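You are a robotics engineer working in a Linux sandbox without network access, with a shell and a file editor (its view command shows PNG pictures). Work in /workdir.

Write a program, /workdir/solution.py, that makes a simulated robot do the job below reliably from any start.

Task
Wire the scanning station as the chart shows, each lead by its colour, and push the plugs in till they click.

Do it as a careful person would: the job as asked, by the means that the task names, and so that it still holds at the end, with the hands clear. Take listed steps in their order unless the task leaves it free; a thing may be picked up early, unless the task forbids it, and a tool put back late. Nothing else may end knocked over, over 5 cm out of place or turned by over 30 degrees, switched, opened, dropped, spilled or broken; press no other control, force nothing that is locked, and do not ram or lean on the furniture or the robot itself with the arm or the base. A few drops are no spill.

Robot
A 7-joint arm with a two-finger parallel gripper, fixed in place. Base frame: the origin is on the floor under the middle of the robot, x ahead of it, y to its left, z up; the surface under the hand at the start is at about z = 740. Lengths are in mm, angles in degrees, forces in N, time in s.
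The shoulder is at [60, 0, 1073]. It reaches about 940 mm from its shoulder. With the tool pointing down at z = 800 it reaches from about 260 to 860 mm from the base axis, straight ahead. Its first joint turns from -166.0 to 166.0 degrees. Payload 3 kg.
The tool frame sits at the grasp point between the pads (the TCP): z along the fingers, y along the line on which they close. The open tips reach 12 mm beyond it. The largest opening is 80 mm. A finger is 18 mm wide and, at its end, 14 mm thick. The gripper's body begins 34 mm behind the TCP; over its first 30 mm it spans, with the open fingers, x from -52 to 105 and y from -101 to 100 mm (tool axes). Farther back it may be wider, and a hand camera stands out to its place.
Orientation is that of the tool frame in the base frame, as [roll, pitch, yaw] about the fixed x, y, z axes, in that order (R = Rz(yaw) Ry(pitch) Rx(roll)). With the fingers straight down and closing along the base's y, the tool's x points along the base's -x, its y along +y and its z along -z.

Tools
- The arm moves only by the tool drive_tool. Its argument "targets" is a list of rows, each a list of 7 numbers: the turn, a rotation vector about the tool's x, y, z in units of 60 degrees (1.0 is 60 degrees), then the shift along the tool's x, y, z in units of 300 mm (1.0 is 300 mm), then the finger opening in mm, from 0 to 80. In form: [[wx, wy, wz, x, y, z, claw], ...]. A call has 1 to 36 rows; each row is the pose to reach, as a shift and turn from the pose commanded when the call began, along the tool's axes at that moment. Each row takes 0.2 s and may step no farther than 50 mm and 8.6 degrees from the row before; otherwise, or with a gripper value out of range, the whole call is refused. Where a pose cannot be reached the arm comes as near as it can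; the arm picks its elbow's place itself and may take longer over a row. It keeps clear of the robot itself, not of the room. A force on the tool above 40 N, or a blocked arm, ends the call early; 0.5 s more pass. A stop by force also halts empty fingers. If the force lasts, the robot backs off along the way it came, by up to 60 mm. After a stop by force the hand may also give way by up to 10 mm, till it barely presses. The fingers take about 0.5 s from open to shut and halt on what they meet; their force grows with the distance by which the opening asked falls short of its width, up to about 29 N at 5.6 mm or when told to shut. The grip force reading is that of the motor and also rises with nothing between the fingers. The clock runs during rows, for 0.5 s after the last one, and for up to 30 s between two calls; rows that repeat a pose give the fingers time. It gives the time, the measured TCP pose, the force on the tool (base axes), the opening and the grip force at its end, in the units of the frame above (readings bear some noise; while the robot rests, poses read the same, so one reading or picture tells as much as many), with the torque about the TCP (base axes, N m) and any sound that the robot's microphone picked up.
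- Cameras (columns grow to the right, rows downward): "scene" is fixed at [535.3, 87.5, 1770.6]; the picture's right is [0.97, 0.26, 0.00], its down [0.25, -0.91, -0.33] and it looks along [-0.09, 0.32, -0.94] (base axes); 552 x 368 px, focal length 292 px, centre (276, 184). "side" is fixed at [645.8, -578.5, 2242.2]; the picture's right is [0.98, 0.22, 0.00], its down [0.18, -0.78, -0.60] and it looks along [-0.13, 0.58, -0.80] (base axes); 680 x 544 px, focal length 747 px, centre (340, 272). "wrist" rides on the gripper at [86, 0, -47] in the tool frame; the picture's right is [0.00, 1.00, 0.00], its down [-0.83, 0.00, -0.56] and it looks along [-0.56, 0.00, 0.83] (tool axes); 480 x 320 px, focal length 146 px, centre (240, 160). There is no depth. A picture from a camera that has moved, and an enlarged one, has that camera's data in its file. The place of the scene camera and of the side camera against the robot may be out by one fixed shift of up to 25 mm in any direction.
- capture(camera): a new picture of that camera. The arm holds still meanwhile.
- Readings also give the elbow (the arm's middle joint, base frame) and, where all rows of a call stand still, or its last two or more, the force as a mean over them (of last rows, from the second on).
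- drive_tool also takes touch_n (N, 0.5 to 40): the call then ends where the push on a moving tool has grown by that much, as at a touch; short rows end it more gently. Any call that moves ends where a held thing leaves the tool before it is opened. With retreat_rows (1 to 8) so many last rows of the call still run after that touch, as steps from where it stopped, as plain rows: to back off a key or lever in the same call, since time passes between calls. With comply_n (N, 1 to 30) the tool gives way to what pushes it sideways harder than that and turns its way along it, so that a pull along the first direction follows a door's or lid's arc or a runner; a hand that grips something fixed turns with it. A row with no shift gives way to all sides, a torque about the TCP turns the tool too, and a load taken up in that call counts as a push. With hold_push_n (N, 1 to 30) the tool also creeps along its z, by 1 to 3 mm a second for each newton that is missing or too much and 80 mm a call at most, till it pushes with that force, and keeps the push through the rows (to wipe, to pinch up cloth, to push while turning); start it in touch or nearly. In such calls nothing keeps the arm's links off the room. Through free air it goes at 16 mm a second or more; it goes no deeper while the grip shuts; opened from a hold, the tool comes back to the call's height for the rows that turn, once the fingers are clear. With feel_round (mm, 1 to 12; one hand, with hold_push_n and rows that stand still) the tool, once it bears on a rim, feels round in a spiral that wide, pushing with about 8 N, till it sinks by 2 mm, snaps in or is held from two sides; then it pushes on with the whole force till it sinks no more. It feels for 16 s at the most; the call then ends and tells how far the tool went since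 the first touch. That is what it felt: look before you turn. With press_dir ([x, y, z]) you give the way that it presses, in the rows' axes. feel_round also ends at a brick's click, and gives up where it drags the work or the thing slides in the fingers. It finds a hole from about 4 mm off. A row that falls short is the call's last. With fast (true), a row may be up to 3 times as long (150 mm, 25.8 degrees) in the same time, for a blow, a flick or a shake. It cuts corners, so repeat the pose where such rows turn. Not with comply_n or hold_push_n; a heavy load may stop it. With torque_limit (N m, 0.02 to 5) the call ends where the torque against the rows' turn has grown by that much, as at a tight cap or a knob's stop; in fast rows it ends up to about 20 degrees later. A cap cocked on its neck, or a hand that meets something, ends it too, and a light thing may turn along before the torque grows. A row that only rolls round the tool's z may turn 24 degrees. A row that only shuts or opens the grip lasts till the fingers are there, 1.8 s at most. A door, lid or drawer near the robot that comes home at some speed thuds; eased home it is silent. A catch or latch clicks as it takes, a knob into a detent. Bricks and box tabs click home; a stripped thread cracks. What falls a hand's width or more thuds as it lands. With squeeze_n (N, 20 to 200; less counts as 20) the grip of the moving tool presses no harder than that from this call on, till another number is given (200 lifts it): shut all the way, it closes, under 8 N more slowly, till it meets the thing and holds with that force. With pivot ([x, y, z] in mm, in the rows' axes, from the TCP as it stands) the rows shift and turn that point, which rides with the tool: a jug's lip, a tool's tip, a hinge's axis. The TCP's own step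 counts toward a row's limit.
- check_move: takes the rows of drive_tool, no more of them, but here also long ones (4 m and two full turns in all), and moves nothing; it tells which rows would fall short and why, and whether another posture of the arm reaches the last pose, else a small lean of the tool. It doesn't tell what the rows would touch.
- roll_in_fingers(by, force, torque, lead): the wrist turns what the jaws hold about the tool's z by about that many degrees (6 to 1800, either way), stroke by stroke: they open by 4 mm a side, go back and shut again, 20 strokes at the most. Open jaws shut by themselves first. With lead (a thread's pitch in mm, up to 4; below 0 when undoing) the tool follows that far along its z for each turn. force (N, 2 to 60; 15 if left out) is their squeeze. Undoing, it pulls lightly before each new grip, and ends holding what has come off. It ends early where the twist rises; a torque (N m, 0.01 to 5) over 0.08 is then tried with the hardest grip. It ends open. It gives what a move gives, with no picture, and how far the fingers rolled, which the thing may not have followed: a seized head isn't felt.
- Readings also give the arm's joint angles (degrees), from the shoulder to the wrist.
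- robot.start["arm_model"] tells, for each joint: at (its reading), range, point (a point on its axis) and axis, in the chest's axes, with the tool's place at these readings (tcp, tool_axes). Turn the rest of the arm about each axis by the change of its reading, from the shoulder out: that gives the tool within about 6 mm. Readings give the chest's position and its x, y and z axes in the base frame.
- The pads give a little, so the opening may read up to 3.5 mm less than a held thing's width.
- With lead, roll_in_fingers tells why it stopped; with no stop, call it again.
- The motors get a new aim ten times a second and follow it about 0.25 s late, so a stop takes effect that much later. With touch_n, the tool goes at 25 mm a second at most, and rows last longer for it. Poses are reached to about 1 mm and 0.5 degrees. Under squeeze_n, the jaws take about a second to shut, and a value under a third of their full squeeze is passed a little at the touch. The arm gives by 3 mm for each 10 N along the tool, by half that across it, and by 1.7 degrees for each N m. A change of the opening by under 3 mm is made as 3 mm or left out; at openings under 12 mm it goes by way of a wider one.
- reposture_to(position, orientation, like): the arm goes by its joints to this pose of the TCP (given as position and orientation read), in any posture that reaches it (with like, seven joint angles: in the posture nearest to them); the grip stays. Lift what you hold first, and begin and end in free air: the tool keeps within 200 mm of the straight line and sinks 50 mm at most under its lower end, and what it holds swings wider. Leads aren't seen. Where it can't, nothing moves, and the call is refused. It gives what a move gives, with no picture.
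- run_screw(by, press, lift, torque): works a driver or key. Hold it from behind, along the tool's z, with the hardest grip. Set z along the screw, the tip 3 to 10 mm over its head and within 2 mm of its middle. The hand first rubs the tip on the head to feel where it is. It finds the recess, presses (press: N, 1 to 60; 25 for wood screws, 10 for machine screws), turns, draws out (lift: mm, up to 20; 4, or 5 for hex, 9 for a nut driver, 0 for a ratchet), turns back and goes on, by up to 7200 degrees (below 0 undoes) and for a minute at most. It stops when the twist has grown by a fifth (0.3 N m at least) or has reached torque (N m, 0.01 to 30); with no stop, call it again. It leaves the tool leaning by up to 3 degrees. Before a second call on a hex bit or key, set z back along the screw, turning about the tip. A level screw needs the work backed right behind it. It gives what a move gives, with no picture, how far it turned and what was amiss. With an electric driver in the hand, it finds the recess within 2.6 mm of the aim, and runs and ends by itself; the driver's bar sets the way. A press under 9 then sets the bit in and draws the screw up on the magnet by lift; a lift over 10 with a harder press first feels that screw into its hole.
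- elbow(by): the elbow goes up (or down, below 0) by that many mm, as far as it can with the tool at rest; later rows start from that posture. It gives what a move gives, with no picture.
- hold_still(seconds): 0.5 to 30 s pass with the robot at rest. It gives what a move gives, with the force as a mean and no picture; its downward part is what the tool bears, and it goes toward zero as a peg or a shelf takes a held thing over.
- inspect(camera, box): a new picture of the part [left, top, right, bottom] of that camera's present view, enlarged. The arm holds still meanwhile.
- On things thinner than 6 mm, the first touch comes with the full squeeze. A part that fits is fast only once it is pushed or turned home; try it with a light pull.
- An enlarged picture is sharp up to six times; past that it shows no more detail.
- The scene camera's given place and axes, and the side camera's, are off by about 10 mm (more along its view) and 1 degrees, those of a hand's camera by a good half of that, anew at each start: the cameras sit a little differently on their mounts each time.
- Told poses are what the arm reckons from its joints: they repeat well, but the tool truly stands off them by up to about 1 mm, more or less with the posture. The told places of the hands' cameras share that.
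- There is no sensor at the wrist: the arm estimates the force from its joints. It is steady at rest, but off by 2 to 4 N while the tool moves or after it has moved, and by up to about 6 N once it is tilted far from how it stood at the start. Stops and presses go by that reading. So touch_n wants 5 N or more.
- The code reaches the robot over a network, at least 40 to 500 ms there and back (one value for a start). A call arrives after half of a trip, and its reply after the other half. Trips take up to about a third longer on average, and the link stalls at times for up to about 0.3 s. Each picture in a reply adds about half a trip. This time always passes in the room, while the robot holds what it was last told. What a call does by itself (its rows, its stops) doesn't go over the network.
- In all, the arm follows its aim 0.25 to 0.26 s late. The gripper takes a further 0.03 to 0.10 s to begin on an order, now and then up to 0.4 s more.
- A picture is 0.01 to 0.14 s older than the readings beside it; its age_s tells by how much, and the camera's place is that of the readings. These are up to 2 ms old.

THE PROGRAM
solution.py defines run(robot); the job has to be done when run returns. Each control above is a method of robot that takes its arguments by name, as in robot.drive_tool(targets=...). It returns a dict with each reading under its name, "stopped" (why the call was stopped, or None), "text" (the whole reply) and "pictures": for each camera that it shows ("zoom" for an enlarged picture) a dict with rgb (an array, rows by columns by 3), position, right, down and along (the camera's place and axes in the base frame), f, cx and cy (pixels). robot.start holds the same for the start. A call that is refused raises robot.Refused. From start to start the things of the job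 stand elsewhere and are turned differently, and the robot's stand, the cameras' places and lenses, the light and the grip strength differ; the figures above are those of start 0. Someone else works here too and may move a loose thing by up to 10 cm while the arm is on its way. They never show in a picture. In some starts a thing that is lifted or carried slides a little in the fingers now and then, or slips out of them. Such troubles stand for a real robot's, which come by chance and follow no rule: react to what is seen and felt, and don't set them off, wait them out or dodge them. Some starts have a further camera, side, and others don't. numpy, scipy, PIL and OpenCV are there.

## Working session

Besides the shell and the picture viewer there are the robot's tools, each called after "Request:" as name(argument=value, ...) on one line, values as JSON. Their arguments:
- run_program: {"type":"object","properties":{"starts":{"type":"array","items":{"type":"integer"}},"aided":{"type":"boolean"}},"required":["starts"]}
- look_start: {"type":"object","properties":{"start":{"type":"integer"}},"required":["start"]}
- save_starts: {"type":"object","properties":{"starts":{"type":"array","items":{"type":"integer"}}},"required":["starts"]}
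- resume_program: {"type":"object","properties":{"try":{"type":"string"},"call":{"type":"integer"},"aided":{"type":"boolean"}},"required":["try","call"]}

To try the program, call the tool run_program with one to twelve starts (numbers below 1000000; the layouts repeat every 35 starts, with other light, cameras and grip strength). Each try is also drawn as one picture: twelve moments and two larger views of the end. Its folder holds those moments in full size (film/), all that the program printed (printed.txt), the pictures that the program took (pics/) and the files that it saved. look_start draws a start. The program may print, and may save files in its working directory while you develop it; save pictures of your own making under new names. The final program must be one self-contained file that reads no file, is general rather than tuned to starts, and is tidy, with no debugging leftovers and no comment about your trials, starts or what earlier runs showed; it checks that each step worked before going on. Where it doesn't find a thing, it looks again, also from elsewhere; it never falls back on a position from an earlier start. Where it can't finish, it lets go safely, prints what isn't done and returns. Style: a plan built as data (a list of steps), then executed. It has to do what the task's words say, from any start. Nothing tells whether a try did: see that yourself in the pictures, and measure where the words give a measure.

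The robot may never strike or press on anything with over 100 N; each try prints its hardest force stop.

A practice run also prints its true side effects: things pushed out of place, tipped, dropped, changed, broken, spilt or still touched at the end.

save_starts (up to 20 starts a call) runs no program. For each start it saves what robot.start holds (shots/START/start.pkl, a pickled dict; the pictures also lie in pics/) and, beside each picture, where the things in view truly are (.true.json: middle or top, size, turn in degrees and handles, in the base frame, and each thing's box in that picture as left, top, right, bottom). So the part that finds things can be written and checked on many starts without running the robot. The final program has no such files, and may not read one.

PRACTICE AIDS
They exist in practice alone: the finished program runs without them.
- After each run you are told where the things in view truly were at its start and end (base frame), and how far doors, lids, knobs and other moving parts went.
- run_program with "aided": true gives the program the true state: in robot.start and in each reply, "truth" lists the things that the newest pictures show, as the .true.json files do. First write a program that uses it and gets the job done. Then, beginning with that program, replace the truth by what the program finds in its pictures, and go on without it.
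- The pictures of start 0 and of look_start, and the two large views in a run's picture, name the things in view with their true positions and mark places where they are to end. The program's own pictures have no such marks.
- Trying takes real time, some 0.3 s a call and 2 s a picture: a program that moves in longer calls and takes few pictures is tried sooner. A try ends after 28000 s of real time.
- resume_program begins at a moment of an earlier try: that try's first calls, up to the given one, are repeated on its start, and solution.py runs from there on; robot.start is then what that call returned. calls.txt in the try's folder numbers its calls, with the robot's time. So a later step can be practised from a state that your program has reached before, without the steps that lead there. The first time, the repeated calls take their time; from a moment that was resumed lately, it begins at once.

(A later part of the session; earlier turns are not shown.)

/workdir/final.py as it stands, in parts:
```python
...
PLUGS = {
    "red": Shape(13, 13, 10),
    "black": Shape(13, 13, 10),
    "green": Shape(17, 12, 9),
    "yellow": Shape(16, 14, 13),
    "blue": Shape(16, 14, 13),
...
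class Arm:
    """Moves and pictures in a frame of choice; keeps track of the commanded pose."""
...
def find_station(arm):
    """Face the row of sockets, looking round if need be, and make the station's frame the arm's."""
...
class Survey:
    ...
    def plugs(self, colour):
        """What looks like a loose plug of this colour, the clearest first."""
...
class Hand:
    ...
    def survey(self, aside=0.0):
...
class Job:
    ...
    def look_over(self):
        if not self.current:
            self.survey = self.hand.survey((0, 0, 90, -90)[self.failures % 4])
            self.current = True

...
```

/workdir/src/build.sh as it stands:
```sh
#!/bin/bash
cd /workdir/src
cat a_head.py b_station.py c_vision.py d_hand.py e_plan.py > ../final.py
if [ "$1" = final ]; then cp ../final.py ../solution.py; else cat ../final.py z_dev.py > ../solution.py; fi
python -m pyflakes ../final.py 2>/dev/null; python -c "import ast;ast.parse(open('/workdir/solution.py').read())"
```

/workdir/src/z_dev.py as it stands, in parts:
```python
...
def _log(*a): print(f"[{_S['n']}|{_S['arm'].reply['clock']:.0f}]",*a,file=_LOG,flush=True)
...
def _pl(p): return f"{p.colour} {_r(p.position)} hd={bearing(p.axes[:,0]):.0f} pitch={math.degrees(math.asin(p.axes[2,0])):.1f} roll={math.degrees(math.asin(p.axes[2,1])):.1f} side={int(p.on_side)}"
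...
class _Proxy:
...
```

```bash
cd /workdir; cat src/d_hand.py; cat src/e_plan.py
```

```text
# ---------------------------------------------------------------- handling a plug

Grip = namedtuple("Grip", "position heading lean opening slide")   # slide: come down so far behind

HAND_OUTLINE = np.array([[x, y, -34] for x in (-27, 27) for y in range(-100, 101, 20)]
                        + [[x, y, z] for x, z in ((-52, -46), (105, -34)) for y in (-45, 0, 45)]
                        + [[x, y, 12] for x in (-10, 10) for y in (-32, 32)], float)
LEANS = (0, 7, 14)
LANE = -220.0


def clear_of_devices(position, heading, lean):
    x, y, z = (position + HAND_OUTLINE @ tool_axes(heading, lean).T).T
    beside = (y < DEVICE_SPAN[0] - 6) | (y > DEVICE_SPAN[1] + 6)
    return bool(np.all((x < -5) | (x < 40) & (beside | (z > DEVICE_HEIGHT + 3))))


def width_of(plug):
    return PLUGS[plug.colour][1 if plug.on_side else 0]


def height_of(plug):
    return PLUGS[plug.colour][0 if plug.on_side else 1]


def choose_grip(arm, plug, obstacles, leans, failed, backwards=False):
    """The grip that keeps the fingers clearest of other things, or None if the hand can't get there."""
    along = bearing(plug.axes[:, 0])
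    bottom = max(0.0, plug.position[2] - height_of(plug) / 2 - 1.5)
    middle = plug.position - 2 * toward(along)
    choices = []
    for lean, skew, slide, margin in itertools.product(
            leans, (0, -10, 10, -20, 20, -30, 30), (0, 10, 20, 30), (6, 10, 14, 22)):
        heading = along + skew + 180 * backwards
        opening = width_of(plug) + margin + 0.45 * abs(skew)
        u, v, _ = ((obstacles - middle) @ turn(UP * heading)).T
        landing, swept = abs(u + slide) < 11, (u > -slide - 11) & (u < 11)
        inside, abreast = abs(v) < opening / 2, abs(v) < opening / 2 + 15
        tips = max(bottom + 2.5, 4.8 if np.sum(swept & abreast) > 8 else 0)
        position = middle * [1, 1, 0] + UP * (tips + 12 + 0.13 * lean)
        if (slide and (skew or backwards)) or not all(
                arm.can_reach(p, heading, lean) and clear_of_devices(p, heading, lean)
                for p in (position, position - slide * toward(heading))):
            continue
        weights = np.select([landing & inside, landing & abreast, swept & inside, swept & abreast], [3, 0.7, 0.8, 0.2])
        cost = (weights[obstacles[:, 2] > tips + 1].sum() + 0.3 * weights.sum() * (tips > bottom + 2.5)
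                + lean + abs(skew) + 0.8 * slide + 0.8 * abs(margin - 14)
                + 80 * sum(abs(opening - old.opening) < 3 and slide == old.slide for old in failed))
        choices.append((cost, Grip(position, heading, lean, opening, slide)))
    return min(choices, key=lambda choice: choice[0], default=(None, None))[1]


class Hand:
    """Takes plugs up, carries them, lays them down and pushes them home."""

    def __init__(self, arm):
        self.arm = arm
        self.white = np.ones(3, np.float32)
        self.held = None            # the plug between the fingers, in the tool's frame

    def rise(self, height=125.0):
        arm = self.arm
        if arm.target[2] < height - 1:
            arm.travel(arm.target * [1, 1, 0] + UP * height, arm.heading, arm.lean)

    def view_from_above(self, place, offset, half):
        """A picture of a box about a place, from a camera at about that offset from it."""
        arm = self.arm
        eye = place * [1, 1, 0] + offset
        lean = -12 if eye[0] < -165 else 0
        position = eye - tool_axes(0, lean) @ CAMERA_PLACE
        position[0] = min(position[0], -45)
        self.rise()
        arm.travel(arm.within_reach(position, 0, lean), 0, lean, opening=50)
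        return paint(arm.look(box_corners(place, half)), self.white)

    def survey(self, aside=0.0):
        arm, views = self.arm, []
        self.rise()
        for y in sorted((340 + aside, aside, aside - 340), reverse=arm.target[1] > 0):
            arm.travel(arm.within_reach(vec(-110, y, 290), 0, -15), 0, -15, opening=50)
            views.append(arm.look(box_corners(vec(-160, y), vec(145, 225))))
        self.white = white_balance(views[1])
        return Survey([paint(view, self.white) for view in views])

    def examine(self, guess):
        """Look closely at a spotted plug: its exact pose, and what stands round it."""
        views = [self.view_from_above(guess.position + UP * 6, offset, vec(45, 45, 12))
                 for offset in (vec(-85, 70, 230), vec(-85, -70, 230), vec(15, 0, 230))][::-1]
        quality, plug = measure_plug(views, guess)
        if quality < 0.45:
            return None, None
        return plug, obstacles_round(views, plug)

    def take(self, plug, grip):
        arm = self.arm
        landing = grip.position - grip.slide * toward(grip.heading)
        arm.travel(landing * [1, 1, 0] + UP * 110, grip.heading, grip.lean, grip.opening)
        arm.travel(landing + UP * 45, grip.heading, grip.lean)
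        arm.go(landing + UP * 18, step=10, touch_n=9)
        arm.go(landing, step=2.5, touch_n=9)
        if grip.slide and arm.position[2] < landing[2] + 2.5:
            arm.go(grip.position, step=5, touch_n=9)
        if np.linalg.norm(arm.position - grip.position) > 3:
            raise Setback(f"something kept the fingers from the {plug.colour} plug")
        arm.go(opening=0, rest=2)
        if not -3.5 < arm.gap - width_of(plug) < 1.0:
            arm.go(opening=grip.opening, rest=2)
            raise Setback(f"the fingers did not close on the {plug.colour} plug alone")
        along = plug.axes[:, 0] @ toward(grip.heading)
        pitch = math.degrees(math.asin(plug.axes[2, 0]))
        axes = turn(UP * (grip.heading + 180 * (along < 0))) @ turn([0, -pitch * (abs(pitch) > 2.5), 0])
        middle = plug.position.copy()
        middle[2] = max(middle[2] - 1, height_of(plug) / 2)
        self.held = plug._replace(position=(middle - arm.position) @ arm.axes * [1, 0, 1], axes=arm.axes.T @ axes)

    def carry(self, position, heading=None, lean=None, step=25.0):
        arm = self.arm
        heading = None if heading is None else arm.nearest_heading(heading, position)
        arrived = arm.go(position, heading, lean, step=step, touch_n=11)
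        if arm.gap < 6:
            colour, self.held = self.held.colour, None
            raise Setback(f"the {colour} plug slipped out of the fingers")
        if not arrived:
            raise Setback(f"the {self.held.colour} lead caught on something")

    def lift(self, height):
        """Draw the plug back a little, out from under whatever lies on its tip, and raise it."""
        arm = self.arm
        back = -12 * arm.axes @ self.held.axes[:, 0] * [1, 1, 0]
        if not clear_of_devices(arm.target + back, arm.heading, arm.lean):
            back = np.zeros(3)
        self.carry(arm.target + back + UP * 4)
        self.carry(arm.target * [1, 1, 0] + UP * height)

    def review(self):
        """Look at the held plug, and note where it now sits between the fingers."""
        arm = self.arm
        guess = self.held._replace(position=arm.position + arm.axes @ self.held.position,
                                   axes=arm.axes @ self.held.axes)
        view = paint(arm.look(box_corners(guess.position, vec(22, 22, 13))), self.white)
        quality, plug = max((fit_plug([view], guess, doubt, searches) for doubt, searches in (
            ((1, 1, 1, 0.7, 2, 0.7), (2, 1.5, 1, 0.7)),
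            ((4, 1, 4, 0.7, 10, 0.7), (6, 4, 3, 2, 1.2, 0.7)))), key=lambda fit: fit[0])
        if quality > 0.45:
            self.held = plug._replace(position=(plug.position - arm.position) @ arm.axes * [1, 0, 1],
                                      axes=arm.axes.T @ plug.axes)

    def level_lean(self):
        """The lean at which the held plug lies level."""
        tip = self.held.axes[:, 0]
        return math.degrees(math.atan2(tip[2], abs(tip[0])))

    def let_go(self):
        arm = self.arm
        arm.go(opening=arm.gap + 13, rest=2)
        self.held = None
        arm.go(arm.target + UP * 30, step=10, touch_n=11)

    def lower(self):
        """Set the held plug down where the hand is."""
        arm = self.arm
        lean = float(np.clip(self.level_lean(), -10, 14))
        below = -(tool_axes(0, lean) @ self.held.position)[2] + max(PLUGS[self.held.colour][:2]) / 2
        floor = arm.target * [1, 1, 0] + UP * max(below, 14.5 + 0.13 * abs(lean))
        if arm.go(floor + UP * 12, lean=lean, step=10, touch_n=8):
            arm.go(floor, step=2.5, touch_n=8)
        self.let_go()

    def lay_down(self, place):
        """Lay the held plug at a place, its tip toward the devices."""
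        self.carry(place + UP * self.arm.target[2], 0 if self.held.axes[0, 0] < 0 else 180)
        self.lower()

    def press(self, seat, tip):
        """Feel for the socket and push the held plug in; tell whether it clicked."""
        arm = self.arm
        arm.sounds.clear()
        arm.go(rest=3, hold_push_n=25, feel_round=5, press_dir=(arm.axes.T @ vec(1, 0)).tolist())
        if not arm.sounds and arm.position[0] > seat[0] - tip + 2.5 and arm.gap > 6:
            arm.go(arm.target + vec(16, 0), step=2, touch_n=30)
        return any("snap" in sound or "click" in sound for sound in arm.sounds)

    def plug_in(self, name):
        """From in front of a socket and above it: push the held plug home and let go."""
        arm, tip = self.arm, PLUGS[self.held.colour].tip
        for _ in range(2):
            self.review()
            lean = self.level_lean()
            front = self.held.position + HALF_BODY * self.held.axes[:, 0]
            seat = socket_place(name) - tool_axes(0, lean) @ front
            if not (-10 < lean < 22 and seat[0] < -11 and arm.can_reach(seat, 0, lean)):
                raise Setback(f"the {self.held.colour} plug sits badly in the fingers")
            self.carry(seat - vec(tip + 14, 0), 0, lean, step=10)
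            self.carry(seat - vec(tip + 3, 0), step=10)
            if self.press(seat, tip):
                self.let_go()
                return
            self.carry(arm.target - vec(6, 0), step=3)
            self.carry(seat - vec(tip + 20, 0), step=5)
        raise Setback(f"the {self.held.colour} plug did not click into {name}")


# ---------------------------------------------------------------- the job

Park = namedtuple("Park", "colour side")                    # side: 1 left, -1 right
Connect = namedtuple("Connect", "colour socket side lane_end", defaults=[None])

# Blue and black have the longest way to go and would end under the other cords, so they wait
# at the ends of the bench and come last, along a lane in front of what is plugged in by then.
PLAN = [
    Park("blue", 1),
    Park("black", -1),
    Connect("red", "printer POWER", 1),
    Connect("red", "supply ONE", 1),
    Connect("green", "printer DATA", 1),
    Connect("green", "computer PRINT", 1),
    Connect("yellow", "reader DATA", -1),
    Connect("yellow", "computer READ", -1),
    Connect("blue", "scale DATA", -1, lane_end=-230),
    Connect("blue", "computer WEIGH", -1),
    Connect("black", "supply TWO", 1, lane_end=320),
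    Connect("black", "computer POWER", 1),
]
CONNECTIONS = [step for step in PLAN if isinstance(step, Connect)]
PARKED_BEYOND = 395.0
ATTEMPTS, ROUNDS = 7, 3


class Job:
    def __init__(self, arm):
        self.arm, self.hand = arm, Hand(arm)
        self.filled = {}            # socket: colour
        self.settled = set()        # leads that are not shifted for the sake of others
        self.survey = None
        self.current = False        # whether nothing was touched since the survey
        self.taken = None           # the latest plug taken up, as it lay
        self.failures, self.failed_grips, self.phantoms = 0, [], []

    def look_over(self):
        if not self.current:
            self.survey = self.hand.survey((0, 0, 90, -90)[self.failures % 4])
            self.current = True

    def loose(self, colour, side):
        """The loose plugs of a lead in the latest survey, the one farthest to that side first."""
        plugs = [plug for plug in self.survey.plugs(colour)
                 if all(np.linalg.norm(plug.position - place) > 10 for place in self.phantoms)]
        plugs = plugs[:2 - list(self.filled.values()).count(colour)]
        return sorted(plugs, key=lambda plug: -side * plug.position[1])

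    def free_place(self, wish, plug, usable=lambda place: True):
        neighbours = [other for other in self.loose(plug.colour, 1)
                      if np.linalg.norm(other.position - plug.position) > 15]
        return self.survey.clearing(wish, plug.colour, neighbours,
                                    lambda place: self.arm.can_reach(place, 0, -3) and usable(place))

    def pick_up(self, guess, leans=LEANS):
        """Take a plug from behind; one that can't be taken so is first laid in a better place."""
        self.current = False
        plug, obstacles = self.hand.examine(guess)
        if plug is None:
            self.phantoms.append(guess.position)
            raise Setback(f"the {guess.colour} plug is not where it was seen")
        proper = choose_grip(self.arm, plug, obstacles, leans, self.failed_grips)
        grip = (proper or choose_grip(self.arm, plug, obstacles, LEANS, self.failed_grips)
                or choose_grip(self.arm, plug, obstacles, LEANS, self.failed_grips, backwards=True))
        if grip is None:
            raise Setback(f"the hand has no room to take the {plug.colour} plug")
        self.failed_grips.append(grip)
        self.hand.take(plug, grip)
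        self.failed_grips.clear()
        self.taken = plug
        if not proper:
            self.hand.lift(40)
            self.hand.lay_down(self.free_place(vec(-170, 0.9 * plug.position[1]), plug, lambda place: place[0] < -140))
            raise Setback(f"the {plug.colour} plug lay awkwardly")

    def move(self, plug, wish, usable=lambda place: True):
        place = self.free_place(wish, plug, usable)
        self.pick_up(plug)
        self.hand.lift(45)
        self.hand.lay_down(place)
        self.look_over()

    def uncover(self, colour, side):
        """Shift any lead that lies on this one and in its way, so that the two can't hook together."""
        for other in PLUGS:
            plugs = self.loose(colour, side)
            if not plugs or other == colour or {colour, other} & self.settled:
                continue
            excess = self.survey.extent(other, side) - side * plugs[-1].position[1] + 20
            if excess > 0 and self.survey.overlap(other, colour) > max(25, self.survey.overlap(colour, other)):
                for index in range(2):
                    covering = self.loose(other, -side)
                    if len(covering) == 2:
                        x, y, _ = covering[index].position
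                        self.move(covering[index], vec(min(x, -110), y - side * min(excess + 80, 260)))
        self.settled.add(colour)

    def park(self, step):
        def in_the_way():
            return [plug for plug in self.loose(step.colour, step.side) if step.side * plug.position[1] < PARKED_BEYOND]

        self.look_over()
        if in_the_way():
            self.uncover(step.colour, step.side)
        self.settled.add(step.colour)
        for _ in range(2):
            if plugs := in_the_way():
                wish = vec(-140, step.side * (PARKED_BEYOND + 70 * len(plugs) - 40))
                self.move(plugs[0], wish, lambda place: step.side * place[1] > PARKED_BEYOND + 12)
        if in_the_way() or (len(self.loose(step.colour, step.side)) < 2 and self.failures < 3):
            raise Setback(f"the {step.colour} lead may still be in the way")

    def connect(self, step):
        arm, hand, socket = self.arm, self.hand, socket_place(step.socket)
        self.look_over()
        self.uncover(step.colour, step.side)
        partner = next(other.socket for other in CONNECTIONS if other.colour == step.colour and other != step)
        plugs = self.loose(step.colour, np.sign(socket[1] - SOCKETS[partner].y))
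        if not plugs:
            self.phantoms.clear()
            raise Setback(f"no loose {step.colour} plug is in sight")
        self.pick_up(plugs[0], [lean for lean in LEANS if arm.can_reach(socket - vec(12, 0), 0, lean - 2)] or [14])
        way = socket[1] - arm.target[1]
        height = 85.0 if self.filled else 60.0
        if step.lane_end and abs(way) > 340 and partner not in self.filled:
            hand.lift(40)
            hand.carry(vec(LANE, arm.target[1] + math.copysign(70, way), 40), math.copysign(35, way))
            hand.carry(vec(LANE, step.lane_end, 40), math.copysign(65, way))
            hand.carry(vec(LANE + 40, (socket[1] + step.lane_end) / 2, height), math.copysign(20, way))
        else:
            hand.lift(height)
            if abs(wrap(arm.heading)) > 45:
                hand.carry(vec(min(arm.target[0], -130), arm.target[1] + way / 3, height), 0)
        hand.carry(vec(-62, socket[1], height), 0)
        hand.plug_in(step.socket)
        self.filled[step.socket] = step.colour

    def recover(self):
        """After a setback: lay down what the hand holds, and take the hand up."""
        arm, hand = self.arm, self.hand
        self.current = False
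        if hand.held is not None:
            try:
                place = self.free_place(arm.target * [1, 1, 0], self.taken)
                hand.carry(vec(min(arm.target[0], -70), arm.target[1], max(arm.target[2], 70)))
                hand.lay_down(place)
            except Setback:
                if hand.held is not None:
                    hand.lower()
        elif arm.target[2] < 80:
            arm.go(opening=max(arm.gap, 26), rest=1)
        arm.go(arm.target * [1, 1, 0] + UP * max(arm.target[2], 125))

    def attempt(self, step):
        self.failed_grips, self.phantoms = [], []
        for self.failures in range(ATTEMPTS):
            try:
                return self.park(step) if isinstance(step, Park) else self.connect(step)
            except Setback as setback:
                print(f"Trying again: {setback}.")
                self.recover()

    def seated(self, name, colour):
        """Look whether a plug of this colour sits in a socket, right up to its shoulder."""
        home = Plug(colour, socket_place(name) - vec(HALF_BODY, 0), np.eye(3), False)
        views = []
        for aside, needed in ((0, 0.65), (-70, 0.5), (70, 0.4)):
            views.append(self.hand.view_from_above(home.position, vec(-125, aside, 240), vec(28, 24, 10)))
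            quality, plug = fit_plug(views, home, (5, 1.5, 0.7, 1, 2, 2), (6, 4, 3, 2, 1.2, 0.8))
            if quality > needed and plug.position[0] > home.position[0] - 2:
                return True
        return False

    def execute(self):
        steps = PLAN
        for _ in range(ROUNDS):
            for step in steps:
                self.attempt(step)
            for name in SOCKETS:
                if name in self.filled and not self.seated(name, self.filled[name]):
                    print(f"The plug in {name} has come loose.")
                    del self.filled[name]
            steps = self.undone()
            if not steps:
                return

    def undone(self):
        return [step for step in CONNECTIONS if step.socket not in self.filled]


def run(robot):
    arm = Arm(robot)
    job = Job(arm)
    try:
        find_station(arm)
        job.execute()
        job.hand.rise(220)
    except (Setback, robot.Refused) as trouble:
        print(f"Stopped: {trouble}.")
        job.recover()
    missing = [f"{step.colour} to {step.socket}" for step in job.undone()]
    print("Not done: " + ", ".join(missing) if missing else "All ten plugs are home.")
```

```bash
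cd /workdir; cat src/z_dev.py src/z_resume.py src/dv.py src/ed.py lg.sh sv.py; ls runs shots | head -80; nproc
```

```text
# ---- development logging (not part of the final file)
import pickle as _pk, functools as _ft
_LOG=open('dev.log','w'); _S={'n':0,'arm':None,'k':0}
def _log(*a): print(f"[{_S['n']}|{_S['arm'].reply['clock']:.0f}]",*a,file=_LOG,flush=True)
def _r(x,n=1): return np.round(np.asarray(x,float),n).tolist()
def _pl(p): return f"{p.colour} {_r(p.position)} hd={bearing(p.axes[:,0]):.0f} pitch={math.degrees(math.asin(p.axes[2,0])):.1f} roll={math.degrees(math.asin(p.axes[2,1])):.1f} side={int(p.on_side)}"
def _wrap(owner,name,after=None,before=None):
    f=owner[name] if isinstance(owner,dict) else getattr(owner,name)
    def g(*a,**k):
        if before: before(*a,**k)
        r=f(*a,**k)
        if after: after(r,*a,**k)
        return r
    if isinstance(owner,dict): owner[name]=g
    else: setattr(owner,name,g)
class _Proxy:
    def __init__(s,r): s._r=r; s.start=r.start; s.Refused=r.Refused
    def __getattr__(s,n):
        def call(**k):
            r=getattr(s._r,n)(**k); _S['n']+=1
            if r.get('truth') and r.get('pictures') and n!='drive_tool': _S['truth']=r['truth']
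            if n=='drive_tool' and (r['stopped'] and 'feel_round' not in k): _log('  stop:',r['stopped'][:90],_r(r['wrist_force']),r['finger_gap'],_r(_S['arm'].frame.T@(r['position']-_S['arm'].origin)))
            if r.get('heard') and r['heard']!='snap': _log('  heard',r['heard'])
            if 'feel_round' in k: _log('  feel:',(r['stopped'] or '')[18:60],r.get('heard'),_r(_S['arm'].frame.T@r.get('the tool went since the first touch',[0,0,0])))
            return r
        return call
def _true(colour,near):
    arm=_S['arm']; T=[t for t in _S.get('truth',[]) if t['name']==colour+' plug']
    if not T: return ''
    t=min(T,key=lambda t:np.linalg.norm(arm.frame.T@(t['centre']-arm.origin)-near)); hd=t['yaw']+90-bearing(arm.frame[:,0])
    return f" TRUE {_r(arm.frame.T@(t['centre']-arm.origin)+toward(hd)*(t['size'][2]/2-PLUGS[colour].tip-15))} hd={wrap(hd):.0f} tilt={t['tilt']}"
def _ortho(r,self,*a):
    V=r.views; k=np.argmin([abs(r.floor[...,1]-v.eye[1]) for v in V],0)
    im=np.choose(k[...,None],[v.sample(v.rgb,r.floor+UP*4,0.) for v in V]).transpose(1,0,2)[::-1,::-1]
    cv2.imwrite(f"sv{_S['n']:04d}.jpg",im[...,::-1].astype(np.uint8))
def _dump(tag,*objs): _pk.dump(objs,open(f"{tag}{_S['n']:04d}.dat",'wb'))
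def _raw(views): return [(v.picture,v.eye,v.axes) for v in views]
_wrap(Arm,'__init__',after=lambda r,s,*a:_S.update(arm=s))
_wrap(globals(),'find_row',after=lambda r,v:_log('row',round(r[0],2),None if r[1] is None else _r(r[1],0),r[2]))
_wrap(globals(),'fit_station',after=lambda r,arm,*a:_log('station',r,_r(arm.origin),round(bearing(arm.frame[:,0]),2),_r(arm.mount,2)))
_wrap(Hand,'survey',after=_ortho)
_wrap(Job,'attempt',before=lambda s,st:_log('==',*st))
_wrap(Job,'move',before=lambda s,p,w,*a:_log('move',p.colour,_r(p.position[:2],0),'->',_r(w[:2],0)))
_wrap(Setback,'__init__',before=lambda s,*a:_log('SETBACK',*a,'gap',_S['arm'].gap))
_wrap(globals(),'measure_plug',after=lambda r,V,g:(_log(f'seen q={r[0]:.2f}',_pl(r[1]),_true(g.colour,r[1].position)),r[0]<.7 and _dump('ex',_raw(V),tuple(g))))
_wrap(globals(),'choose_grip',after=lambda g,arm,p,*a,**k:_log('grip',g and f"skew={wrap(g.heading-bearing(p.axes[:,0])):.0f} lean={g.lean} open={g.opening:.0f} slide={g.slide} z={g.position[2]:.1f}"))
_wrap(Hand,'take',after=lambda r,s,*a:_log('took',_r(s.held.position),round(s.level_lean(),1)))
_wrap(globals(),'fit_plug',after=lambda r,V,g,*a:_S.update(fit=_S.get('fit',[])[-3:]+[(r,V,g)]))
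def _rev(r,s):
    F=_S['fit'][-2:]; _dump('held',_raw(F[0][1]),tuple(F[0][2]),s.white,_S.get('truth'),s.arm.frame,s.arm.origin,s.arm.position,s.arm.axes)
    _log('review q',[round(f[0][0],2) for f in F],'held',_r(s.held.position),round(s.level_lean(),1),'at',_r(s.arm.position+s.arm.axes@s.held.position),_true(s.held.colour,s.arm.position))
_wrap(Hand,'review',after=_rev)
_wrap(Arm,'go',after=lambda r,s,*a,**k:k.get('opening')==0 and _log('  closed',s.gap,s.reply['grasp_force']))
_wrap(Hand,'press',after=lambda r,s,seat,tip:_log('press',r,_r(s.arm.position-seat),s.arm.gap))
def _seat(r,s,name,c):
    (q,p),V,g=_S['fit'][-1]; _log('seated',name,r,f'q={q:.2f}',_r(p.position-g.position),_true(c,g.position))
    if q<.6: _dump('seat',_raw(V),tuple(g),s.hand.white)
_wrap(Job,'seated',after=_seat)
_run=run
def run(robot): _run(_Proxy(robot))


def _resume(robot,origin,heading,mount):
    robot=_Proxy(robot); robot.start=dict(robot.start,pictures={'wrist':dict(rgb=np.zeros((320,480,3)),f=145.6,cx=240,cy=160)})
    arm=Arm(robot); arm.origin=np.array(origin); arm.frame=turn(UP*heading); arm.mount=np.array(mount)
    return arm,Job(arm)
import pickle,sys,glob,types
sys.path.insert(0,'/workdir')
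from mont import mont
def load_code(parts):
    m=types.ModuleType('sol'); src=''.join(open('/workdir/src/'+p).read() for p in parts)
    exec(compile(src,'sol','exec'),m.__dict__); return m
def L(f): return pickle.load(open(f,'rb'))
class FakeArm:
    def __init__(s,d): s.frame,s.origin,s.mount=d['frame'],d['origin'],d['mount']
import json,re,os,ast,cv2,numpy as np
PARTS=['a_head.py','b_station.py','c_vision.py','d_hand.py','e_plan.py']
class Run:
    def __init__(s,name,m):
        s.m=m; s.dir=f'/workdir/runs/{name}/'; s.log=open(s.dir+'dev.log').read()
        o,h,c=re.findall(r'station \d+ (\[.*?\]) (\S+) (\[.*?\])',s.log)[-1]
        s.origin=np.array(ast.literal_eval(o)); s.frame=m.turn(m.UP*float(h)); s.mount=np.array(ast.literal_eval(c))
        s.pics=sorted((int(os.path.basename(f).split('_')[0]),f) for f in glob.glob(s.dir+'pics/*.json') if 'zoom' in f or 'wrist' in f)
        calls=[int(l.split()[0]) for l in open(s.dir+'calls.txt') if 'inspect' in l or 'capture' in l]; fs=[f for n,f in s.pics if n>0]
        assert len(calls)==len(fs),(len(calls),len(fs)); s.pics=list(zip(calls,fs))
        s.surveys=sorted(int(f[-8:-4]) for f in glob.glob(s.dir+'sv*.jpg'))
    def views(s,n,k=3):
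        out=[]
        for _,f in [p for p in s.pics if p[0]<=n][-k:]:
            p={a:np.array(b) if isinstance(b,list) else b for a,b in json.load(open(f)).items()}; p['rgb']=cv2.imread(f[:-5]+'.png')[:,:,::-1]
            out.append(s.m.View(p,s))
        return out
    def white(s,n): return s.m.white_balance(s.views(max(k for k in s.surveys if k<=n))[1])
    def painted(s,n,k=3): w=s.white(n); return [s.m.paint(v,w) for v in s.views(n,k)]
    def survey(s,n): return s.m.Survey(s.painted(n))
def sub(f,a,b):
    s=open(f).read(); assert s.count(a)==1,(f,s.count(a),a); open(f,'w').write(s.replace(a,b))
def between(f,a,b,new):
    s=open(f).read(); i=s.index(a); j=s.index(b,i+1) if b else len(s); open(f,'w').write(s[:i]+new+s[j:])
#!/bin/bash
# condensed log: only what is out of the ordinary
for d in "$@"; do echo "#### $d"; python3 - "$d" <<'P'
import sys,re
L=open(f'/workdir/runs/{sys.argv[1]}/dev.log').read().splitlines(); step=''; shown=False
def out(l):
    global shown
    if not shown and step: print(step); shown=True
    print('  ',l[:170])
for i,l in enumerate(L):
    b=l.split('] ',1)[1]
    if b.startswith('=='): step=l; shown=False
    elif b.startswith('row'): (float(b.split()[1])<.75) and out(l)
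    elif b.startswith('station'): (int(b.split()[1])<26) and out(l)
    elif b.startswith('seen'):
        q=float(re.search(r'q=(\S+)',b)[1]); p=float(re.search(r'pitch=(\S+)',b)[1]); r=float(re.search(r'roll=(\S+)',b)[1])
        if q<.75 or abs(p)>5 or abs(r)>8 or 'side=1' in b: out(l)
    elif b.startswith('grip'):
        if 'slide=0' not in b or 'None' in b: out(l)
    elif b.startswith('review'):
        q=max(eval(re.search(r'q (\[.*?\])',b)[1])); h=eval(re.search(r'held (\[.*?\])',b)[1]); le=float(b.split('] ')[2].split()[0])
        if q<.55 or h[2]>13 or le<-6: out(l)
    elif b.startswith('press'): ('False' in b) and out(l)
    elif b.startswith('  feel'): ('snap' not in b) and out(l)
    elif b.startswith('seated'): ('False' in b or float(re.search(r'q=(\S+)',b)[1])<.66) and out(l)
    elif b.startswith('took') or b.startswith('  closed'): pass
    elif b.startswith('move'): (b.split()[1] not in step) and out(l)
    else: out(l)
print('  end',L[-1][:12])
P
done
import sys,glob,cv2,numpy as np
from mont import mont
# sv.py rundir cols scale [indices or call numbers]
D=sys.argv[1]; cols=int(sys.argv[2]); sc=float(sys.argv[3]); fs=sorted(glob.glob(f'runs/{D}/sv*.jpg'))
if len(sys.argv)>4:
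    if ':' in sys.argv[4]: a,b=map(int,sys.argv[4].split(':')); fs=[f for f in fs if a<=int(f[-8:-4])<=b]
    else: fs=[f for f in fs if str(int(f[-8:-4])) in sys.argv[4:]]
ims=[]
for f in fs:
    im=cv2.resize(cv2.imread(f)[:,:,::-1],None,fx=sc,fy=sc,interpolation=cv2.INTER_AREA).copy(); im[-2:]=255; im[:,-2:]=255
    cv2.putText(im,f[-8:-4],(3,14),0,.5,(255,0,255),1); ims.append(im)
mont(ims,cols,'v/s.png')
runs:
002_start1
004_start0
005_start0
006_start0
007_start0
008_start0
009_start0
009_start2
009_start8
010_start0
011_start0
012_start2
012_start28
012_start8
013_start0
014_start2
014_start28
014_start8
015_start28

shots:
0
1
10
11
12
13
14
15
16
17
18
19
2
20
21
22
23
24
25
26
27
28
29
3
30
31
32
33
34
4
5
6
7
8
9
2
```

View /workdir/start0/pics/000_side.png

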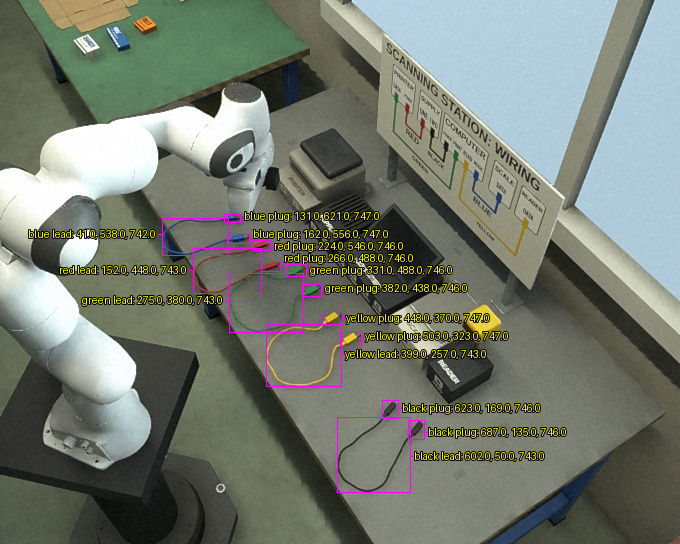

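```bash
cd /workdir; ls v | head -50; cat mont.py; cat st.py | head -40; ls shots/28 shots/28/pics; python3 -c "
import json
d=json.load(open('shots/28/pics/000_wrist.true.json'))
print(type(d)); 
for t in (d if isinstance(d,list) else d.get('things',[]))[:40]: print(str(t)[:200])
" | head -12; ./lg.sh 014_start28 | head -80
```

```text
o.png
rest.png
s.png
s1.png
s2.png
scene0.png
scene1.png
scene2.png
scene3.png
side0.png
side1.png
side2.png
side3.png
wrist0.png
wrist1.png
wrist2.png
wrist3.png
import pickle,cv2,numpy as np,sys
def mont(ims,cols,name):
    h=max(i.shape[0] for i in ims); w=max(i.shape[1] for i in ims)
    rows=(len(ims)+cols-1)//cols
    M=np.zeros((rows*h,cols*w,3),np.uint8)
    for k,i in enumerate(ims):
        M[k//cols*h:k//cols*h+i.shape[0],k%cols*w:k%cols*w+i.shape[1]]=i
    cv2.imwrite(name,M[:,:,::-1])
if __name__=='__main__':
  for cam in ['scene','side','wrist']:
    ims=[]
    for s in range(35):
        d=pickle.load(open(f'shots/{s}/start.pkl','rb'))
        if cam=='scene': print(s,d['position'],d['orientation'],d['chest position'],{c:(p['rgb'].shape[:2],p['f']) for c,p in d['pictures'].items()},d['pictures']['scene']['position'])
        if cam in d['pictures']:
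            im=d['pictures'][cam]['rgb'].copy()
            cv2.putText(im,str(s),(5,25),0,0.9,(255,0,255),2)
            ims.append(im)
    for k in range(0,len(ims),9): mont(ims[k:k+9],3,f'v/{cam}{k//9}.png')
from base import *
from scipy.optimize import least_squares
from scipy import ndimage as ndi
BENCH=740.0; SOCKET_Z=BENCH+42
ALONG=np.array([334.2,269.1,180.7,127.1,52.1,0,-51.9,-104.1,-216.1,-339])
DARK=[2,3,4,5,6,7,9]
def sample(pic,img,P,border=0.0):
    d=P-pic['position']; z=d@pic['along']; z=np.where(z>5,z,1e-6)
    u=np.clip(pic['cx']-.5+pic['f']*(d@pic['right'])/z,-1e4,1e4).astype(np.float32); v=np.clip(pic['cy']-.5+pic['f']*(d@pic['down'])/z,-1e4,1e4).astype(np.float32)
    return cv2.remap(img,u,v,cv2.INTER_LINEAR,borderMode=cv2.BORDER_CONSTANT,borderValue=(border,)*4)
def find_row(pic):
    g=np.log(pic['rgb'].astype(np.float32).min(2)+12)
    res=3.0; span=np.arange(-660,661,res); c=pic['position']
    fwd=pic['along']+pic['down']; h0=math.degrees(math.atan2(fwd[1],fwd[0]))
    best=(0,None,None)
    for h in np.arange(h0-60,h0+61,1.0):
        f,l=hv(h),hv(h+90); ahead=np.arange(90,600,res)
        P=c*[1,1,0]+ahead[:,None,None]*f+span[None,:,None]*l
        at=lambda dz:sample(pic,g,P+UP*(SOCKET_Z+dz),np.nan)
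        mid=at(0); sh=lambda a,n:np.roll(a,n,1)
        light=(sh(mid,3)+sh(mid,-3)+at(7.5)+at(-7.5))/4
        dark=np.maximum(np.maximum(sh(mid,7),sh(mid,-7)),at(17))
        r=np.nan_to_num(np.clip(np.minimum(light-dark,3*(light-mid)),0,.5))*2
        r=cv2.dilate(r,np.ones((3,3)))+r*.2
        tot=sum(sh(r,-int(round(ALONG[i]/res))) for i in DARK)/1.2
        y,x=np.unravel_index(tot.argmax(),tot.shape)
        if tot[y,x]>best[0]: best=(float(tot[y,x]),P[y,x]+UP*SOCKET_Z,h)
    return best
HOLE={'round':(6.6,6.6),'flat':(13.4,5.8),'sq':(13.1,9.0)}
KINDS=['flat','round','round','round','round','flat','sq','sq','sq','sq']
def template(kind,res,dark):
    W,H=(32,28) if dark else (23,19)
    ss=4
    a=(np.arange(int(W/res)*ss)+.5)/ss*res-int(W/res)*res/2; b=(np.arange(int(H/res)*ss)+.5)/ss*res-int(H/res)*res/2
    A,B=np.meshgrid(a,b); w,h=HOLE[kind]
    d=np.hypot(A,B)-w/2 if kind=='round' else np.maximum(abs(A)-w/2,abs(B)-h/2)
    T=np.where(d<0,.25,np.where(d<.7,.75,1.0)); T[(abs(A)>13)|(abs(B)>11)]=.2
    return cv2.resize(T.astype(np.float32),None,fx=1/ss,fy=1/ss,interpolation=cv2.INTER_AREA)
def match_socket(p,X,l,i,rng=14,res=.25):
    T=template(KINDS[i],res,i in DARK); n=int(rng/res); H,W=T.shape[0]+2*n,T.shape[1]+2*n
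shots/28:
pics
start.pkl

shots/28/pics:
000_scene.json
000_scene.png
000_scene.true.json
000_side.json
000_side.png
000_side.true.json
000_wrist.json
000_wrist.png
000_wrist.true.json
<class 'dict'>
{'name': 'red lead', 'centre': [248.0, 535.0, 744.0], 'corners': [[231.0, 467.0, 745.0], [338.0, 569.0, 746.0], [291.0, 624.0, 746.0], [183.0, 532.0, 745.0]], 'top_z': 747.0, 'box': [320, 0, 383, 56]}
{'name': 'red plug', 'centre': [308.0, 641.0, 746.0], 'size': [13.0, 13.0, 52.0], 'yaw': -45.0, 'tilt': 90, 'foot_top_z': [740.0, 753.0], 'box': [380, 30, 392, 51]}
{'name': 'red plug', 'centre': [355.0, 585.0, 746.0], 'size': [13.0, 13.0, 52.0], 'yaw': -46.0, 'tilt': 90, 'foot_top_z': [740.0, 753.0], 'box': [348, 54, 360, 73]}
{'name': 'black lead', 'centre': [620.0, 160.0, 743.0], 'corners': [[582.0, 103.0, 742.0], [718.0, 151.0, 746.0], [698.0, 220.0, 746.0], [555.0, 181.0, 742.0]], 'top_z': 746.0, 'box': [183, 133, 221, 
{'name': 'black plug', 'centre': [721.0, 227.0, 746.0], 'size': [13.0, 13.0, 52.0], 'yaw': -74.0, 'tilt': 90, 'foot_top_z': [740.0, 753.0], 'box': [220, 170, 225, 179]}
{'name': 'black plug', 'centre': [741.0, 158.0, 746.0], 'size': [13.0, 13.0, 52.0], 'yaw': -74.0, 'tilt': 90, 'foot_top_z': [740.0, 753.0], 'box': [202, 173, 209, 183]}
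{'name': 'green lead', 'centre': [320.0, 464.0, 745.0], 'corners': [[259.0, 407.0, 743.0], [352.0, 389.0, 742.0], [418.0, 518.0, 746.0], [272.0, 520.0, 748.0]], 'top_z': 749.0, 'box': [275, 0, 343, 91
{'name': 'green plug', 'centre': [440.0, 524.0, 746.0], 'size': [17.0, 12.0, 51.0], 'yaw': -74.0, 'tilt': 90, 'foot_top_z': [740.0, 752.0], 'box': [316, 90, 323, 109]}
{'name': 'green plug', 'centre': [428.0, 457.0, 746.0], 'size': [17.0, 12.0, 51.0], 'yaw': -74.0, 'tilt': 90, 'foot_top_z': [740.0, 752.0], 'box': [293, 85, 301, 104]}
{'name': 'yellow lead', 'centre': [535.0, 244.0, 744.0], 'corners': [[507.0, 173.0, 744.0], [632.0, 268.0, 747.0], [592.0, 326.0, 747.0], [463.0, 265.0, 742.0]], 'top_z': 748.0, 'box': [200, 105, 249,
{'name': 'yellow plug', 'centre': [613.0, 340.0, 747.0], 'size': [16.0, 14.0, 55.0], 'yaw': -54.0, 'tilt': 90, 'foot_top_z': [740.0, 754.0], 'box': [248, 145, 258, 157]}
#### 014_start28
[19|28] == blue 1
   [25|37] move red [-57.0, 162.0] -> [-110.0, 4.0]
   [50|88] move red [-51.0, 231.0] -> [-110.0, 72.0]
   [60|104] SETBACK something kept the fingers from the red plug gap 32.0
   [68|115] move red [-113.0, -24.0] -> [-113.0, -168.0]
   [93|163] move red [-115.0, 166.0] -> [-115.0, 22.0]
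   [99|170] seen q=0.94 red [-114.5, 166.4, 9.3] hd=71 pitch=-3.4 roll=-18.0 side=0  TRUE [-115.3, 166.6, 8.9] hd=72 tilt=88
[241|440] == green printer DATA 1 None
   [254|456] grip skew=0 lean=0 open=23 slide=30 z=16.8
   [261|470] SETBACK the fingers did not close on the green plug alone gap 23.2
   [279|494]   stop: stopped in row 5: the force on the tool changed by as much as was asked; the commanded pos [-1.9, 0.2, 0.7] 36.4 [-130.2, -23.6, 29.1]
   [279|496] SETBACK something kept the fingers from the green plug gap 36.4
   [297|523]   stop: stopped in row 5: the force on the tool changed by as much as was asked; the commanded pos [-0.2, 0.7, 2.1] 40.4 [-129.3, -24.4, 29.3]
   [297|525] SETBACK something kept the fingers from the green plug gap 40.4
   [315|552]   stop: stopped in row 6: the force on the tool changed by as much as was asked; the commanded pos [-0.3, -0.1, 0.6] 44.4 [-129.6, -23.8, 29.1]
   [315|554] SETBACK something kept the fingers from the green plug gap 44.4
   [333|578]   stop: stopped in row 6: the force on the tool changed by as much as was asked; the commanded pos [0.8, 0.6, -0.8] 53.2 [-129.2, -24.7, 27.5]
   [333|580] SETBACK something kept the fingers from the green plug gap 53.2
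   [351|606]   stop: stopped in row 5: the force on the tool changed by as much as was asked; the commanded pos [0.4, 0.6, 1.4] 32.4 [-130.1, -23.9, 29.2]
   [351|607] SETBACK something kept the fingers from the green plug gap 32.4
   [369|632]   stop: stopped in row 5: the force on the tool changed by as much as was asked; the commanded pos [-0.3, -0.1, 2.1] 27.2 [-129.8, -24.2, 29.2]
   [369|634] SETBACK something kept the fingers from the green plug gap 27.2
[371|637] == green computer PRINT 1 None
   [383|654] seen q=0.93 green [-138.7, -50.9, 9.0] hd=-35 pitch=-0.0 roll=2.1 side=1  TRUE [-139.7, -50.2, 8.9] hd=-35 tilt=90
   [387|662]   stop: stopped in row 8: the force on the tool changed by as much as was asked; the commanded pos [0.4, -1.4, 0.7] 31.2 [-140.1, -50.8, 23.7]
   [387|664] SETBACK something kept the fingers from the green plug gap 31.2
   [401|684] seen q=0.90 green [-138.7, -51.1, 9.0] hd=-35 pitch=-0.3 roll=3.2 side=1  TRUE [-139.7, -50.2, 8.9] hd=-35 tilt=90
   [405|691]   stop: stopped in row 8: the force on the tool changed by as much as was asked; the commanded pos [0.5, -1.0, 1.6] 39.2 [-140.2, -50.8, 24.1]
   [405|694] SETBACK something kept the fingers from the green plug gap 39.2
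   [419|717] seen q=0.92 green [-138.7, -50.9, 8.9] hd=-35 pitch=-0.2 roll=3.1 side=1  TRUE [-139.7, -50.2, 8.9] hd=-35 tilt=90
   [423|724]   stop: stopped in row 8: the force on the tool changed by as much as was asked; the commanded pos [-0.9, -0.2, 0.9] 35.2 [-139.5, -49.7, 24.2]
   [423|726] SETBACK something kept the fingers from the green plug gap 35.2
   [437|745] seen q=0.94 green [-138.5, -50.9, 8.3] hd=-35 pitch=-0.2 roll=2.7 side=1  TRUE [-139.7, -50.2, 8.9] hd=-34 tilt=90
   [441|752]   stop: stopped in row 8: the force on the tool changed by as much as was asked; the commanded pos [0.8, -0.4, 1.7] 47.2 [-140.2, -49.8, 24.4]
   [441|754] SETBACK something kept the fingers from the green plug gap 47.2
   [455|774] seen q=0.92 green [-138.7, -50.9, 8.7] hd=-35 pitch=-0.0 roll=2.7 side=1  TRUE [-139.7, -50.2, 8.9] hd=-34 tilt=90
   [459|780]   stop: stopped in row 8: the force on the tool changed by as much as was asked; the commanded pos [0.8, -0.4, 0.7] 18.4 [-139.7, -50.1, 24.1]
   [459|782] SETBACK something kept the fingers from the green plug gap 18.4
   [473|800] seen q=0.93 green [-138.5, -50.9, 8.5] hd=-35 pitch=0.1 roll=2.7 side=1  TRUE [-139.7, -50.2, 8.9] hd=-34 tilt=90
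   [477|807]   stop: stopped in row 8: the force on the tool changed by as much as was asked; the commanded pos [-0.3, -0.9, 1.9] 27.2 [-140.2, -49.8, 24.1]
   [477|809] SETBACK something kept the fingers from the green plug gap 27.2
   [491|829] seen q=0.93 green [-138.6, -50.9, 9.0] hd=-35 pitch=-0.0 roll=2.6 side=1  TRUE [-139.7, -50.2, 8.9] hd=-34 tilt=90
   [495|835]   stop: stopped in row 8: the force on the tool changed by as much as was asked; the commanded pos [0.4, -0.5, 0.7] 22.4 [-140.2, -50.0, 24.0]
   [495|838] SETBACK something kept the fingers from the green plug gap 22.4
[639|1167] == black computer POWER 1 None
   [652|1186] seen q=0.77 black [-121.7, 54.2, 9.7] hd=-93 pitch=-15.1 roll=2.3 side=0  TRUE [-123.4, 55.0, 9.9] hd=-93 tilt=75
   [676|1231] seated supply TWO True q=0.63 [-0.6, 0.0, -0.5]  TRUE [-17.0, 127.5, 41.9] hd=0 tilt=90
[686|1240] == green printer DATA 1 None
   [702|1262]   stop: stopped in row 6: the force on the tool changed by as much as was asked; the commanded pos [0.3, 0.8, 0.4] 36.0 [-120.9, -24.3, 28.9]
   [702|1264] SETBACK something kept the fingers from the green plug gap 36.0
   [720|1290]   stop: stopped in row 6: the force on the tool changed by as much as was asked; the commanded pos [0.1, 0.8, 0.4] 44.0 [-120.3, -25.6, 28.6]
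   [720|1292] SETBACK something kept the fingers from the green plug gap 44.0
[749|1356] == green computer PRINT 1 None
   [756|1365] SETBACK no loose green plug is in sight gap 50.0
   [763|1374] SETBACK no loose green plug is in sight gap 50.0
   [776|1394] seen q=0.22 green [-30.0, 330.9, 8.4] hd=-30 pitch=0.8 roll=-0.4 side=0  TRUE [-34.1, 327.3, 16.9] hd=134 tilt=60
   [776|1394] SETBACK the green plug is not where it was seen gap 50.0
   [783|1404] SETBACK no loose green plug is in sight gap 50.0
   [790|1414] SETBACK no loose green plug is in sight gap 50.0
   [797|1423] SETBACK no loose green plug is in sight gap 50.0
   [810|1441] seen q=0.22 green [-29.8, 330.8, 7.9] hd=-30 pitch=0.7 roll=-0.7 side=0  TRUE [-34.1, 327.3, 16.9] hd=134 tilt=60
   [810|1441] SETBACK the green plug is not where it was seen gap 50.0
[831|1461] == green computer PRINT 1 None
   [837|1468] SETBACK no loose green plug is in sight gap 50.0
   [844|1477] SETBACK no loose green plug is in sight gap 50.0
   [857|1493] seen q=0.22 green [-29.8, 330.9, 8.6] hd=-30 pitch=0.7 roll=-0.3 side=0  TRUE [-34.1, 327.3, 16.9] hd=134 tilt=60
   [857|1493] SETBACK the green plug is not where it was seen gap 50.0
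   [864|1502] SETBACK no loose green plug is in sight gap 50.0
   [871|1513] SETBACK no loose green plug is in sight gap 50.0
   [878|1522] SETBACK no loose green plug is in sight gap 50.0
   [891|1540] seen q=0.20 green [-28.0, 330.6, 8.5] hd=-33 pitch=0.4 roll=-0.2 side=1  TRUE [-34.1, 327.3, 16.9] hd=134 tilt=60
   [891|1540] SETBACK the green plug is not where it was seen gap 50.0
   [906|1554] seated computer POWER True q=0.65 [-0.4, 0.1, 0.2]  TRUE [-16.3, 53.3, 42.9] hd=0 tilt=88
  end [914|1561] s
```

```bash
cd /workdir; python3 sv.py 014_start28 2 0.6 0:260; ls runs/014_start28/sv*
```

```text
runs/014_start28/sv0025.jpg
runs/014_start28/sv0050.jpg
runs/014_start28/sv0068.jpg
runs/014_start28/sv0093.jpg
runs/014_start28/sv0118.jpg
runs/014_start28/sv0143.jpg
runs/014_start28/sv0168.jpg
runs/014_start28/sv0193.jpg
runs/014_start28/sv0220.jpg
runs/014_start28/sv0248.jpg
runs/014_start28/sv0269.jpg
runs/014_start28/sv0287.jpg
runs/014_start28/sv0305.jpg
runs/014_start28/sv0323.jpg
runs/014_start28/sv0341.jpg
runs/014_start28/sv0359.jpg
runs/014_start28/sv0377.jpg
runs/014_start28/sv0395.jpg
runs/014_start28/sv0413.jpg
runs/014_start28/sv0431.jpg
runs/014_start28/sv0449.jpg
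runs/014_start28/sv0467.jpg
runs/014_start28/sv0485.jpg
runs/014_start28/sv0503.jpg
runs/014_start28/sv0530.jpg
runs/014_start28/sv0557.jpg
runs/014_start28/sv0587.jpg
runs/014_start28/sv0615.jpg
runs/014_start28/sv0646.jpg
runs/014_start28/sv0692.jpg
runs/014_start28/sv0710.jpg
runs/014_start28/sv0728.jpg
runs/014_start28/sv0756.jpg
runs/014_start28/sv0763.jpg
runs/014_start28/sv0770.jpg
runs/014_start28/sv0783.jpg
runs/014_start28/sv0790.jpg
runs/014_start28/sv0797.jpg
runs/014_start28/sv0804.jpg
runs/014_start28/sv0837.jpg
runs/014_start28/sv0844.jpg
runs/014_start28/sv0851.jpg
runs/014_start28/sv0864.jpg
runs/014_start28/sv0871.jpg
runs/014_start28/sv0878.jpg
runs/014_start28/sv0885.jpg
```

View /workdir/v/s.png

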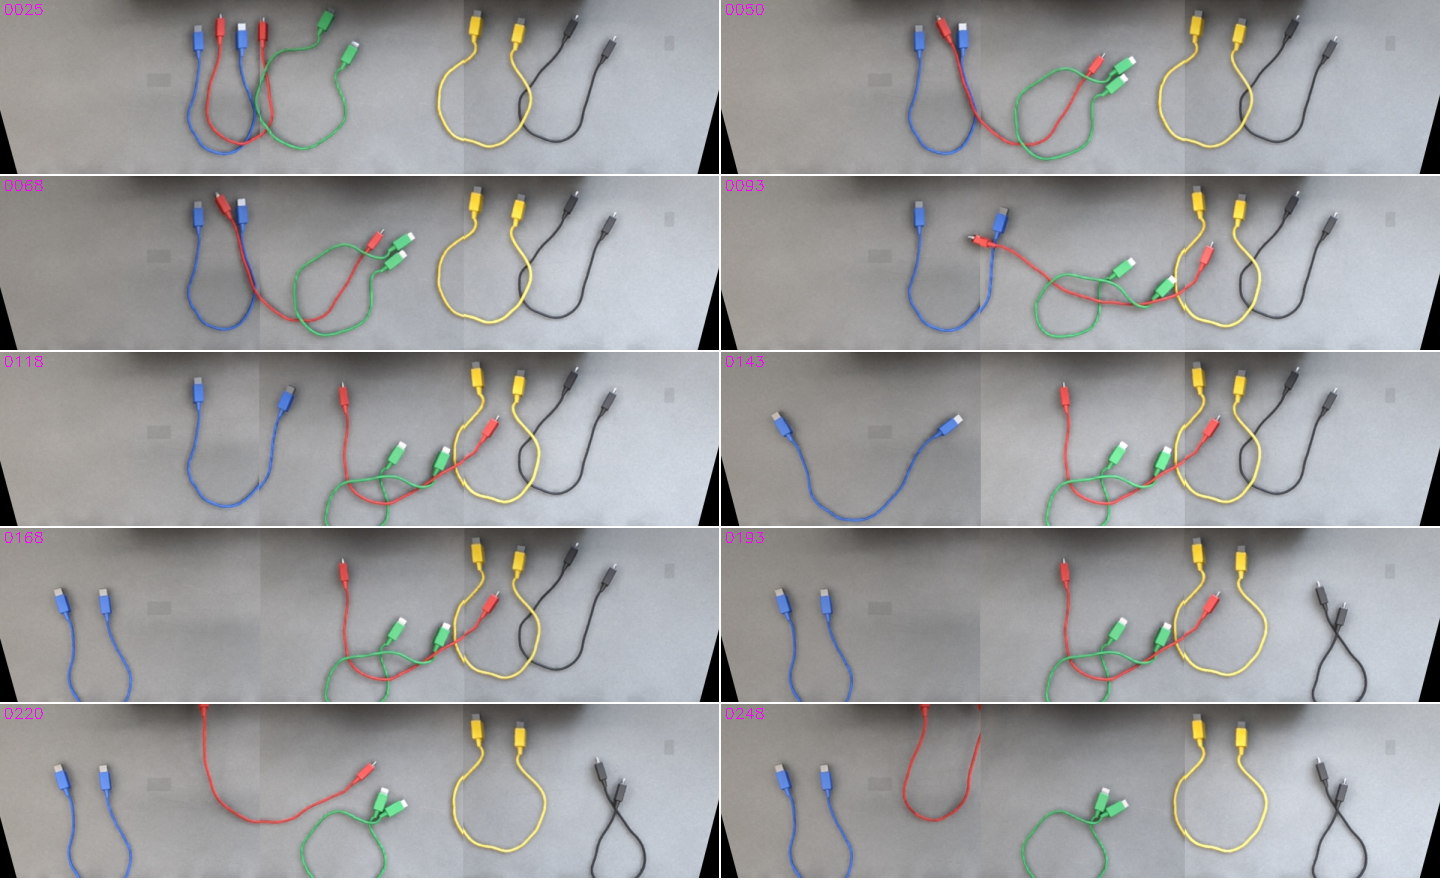

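```bash
cd /workdir/src; cat > x2.py <<'E'

def run(robot):
    robot=_Proxy(robot); arm=Arm(robot); job=Job(arm)
    find_station(arm); job.look_over()
    for c in PLUGS:
        for p in job.survey.plugs(c): _log(_pl(p))
E
./build.sh; cat ../final.py z_dev.py x2.py > ../solution.py
```

```text
(no output)
```

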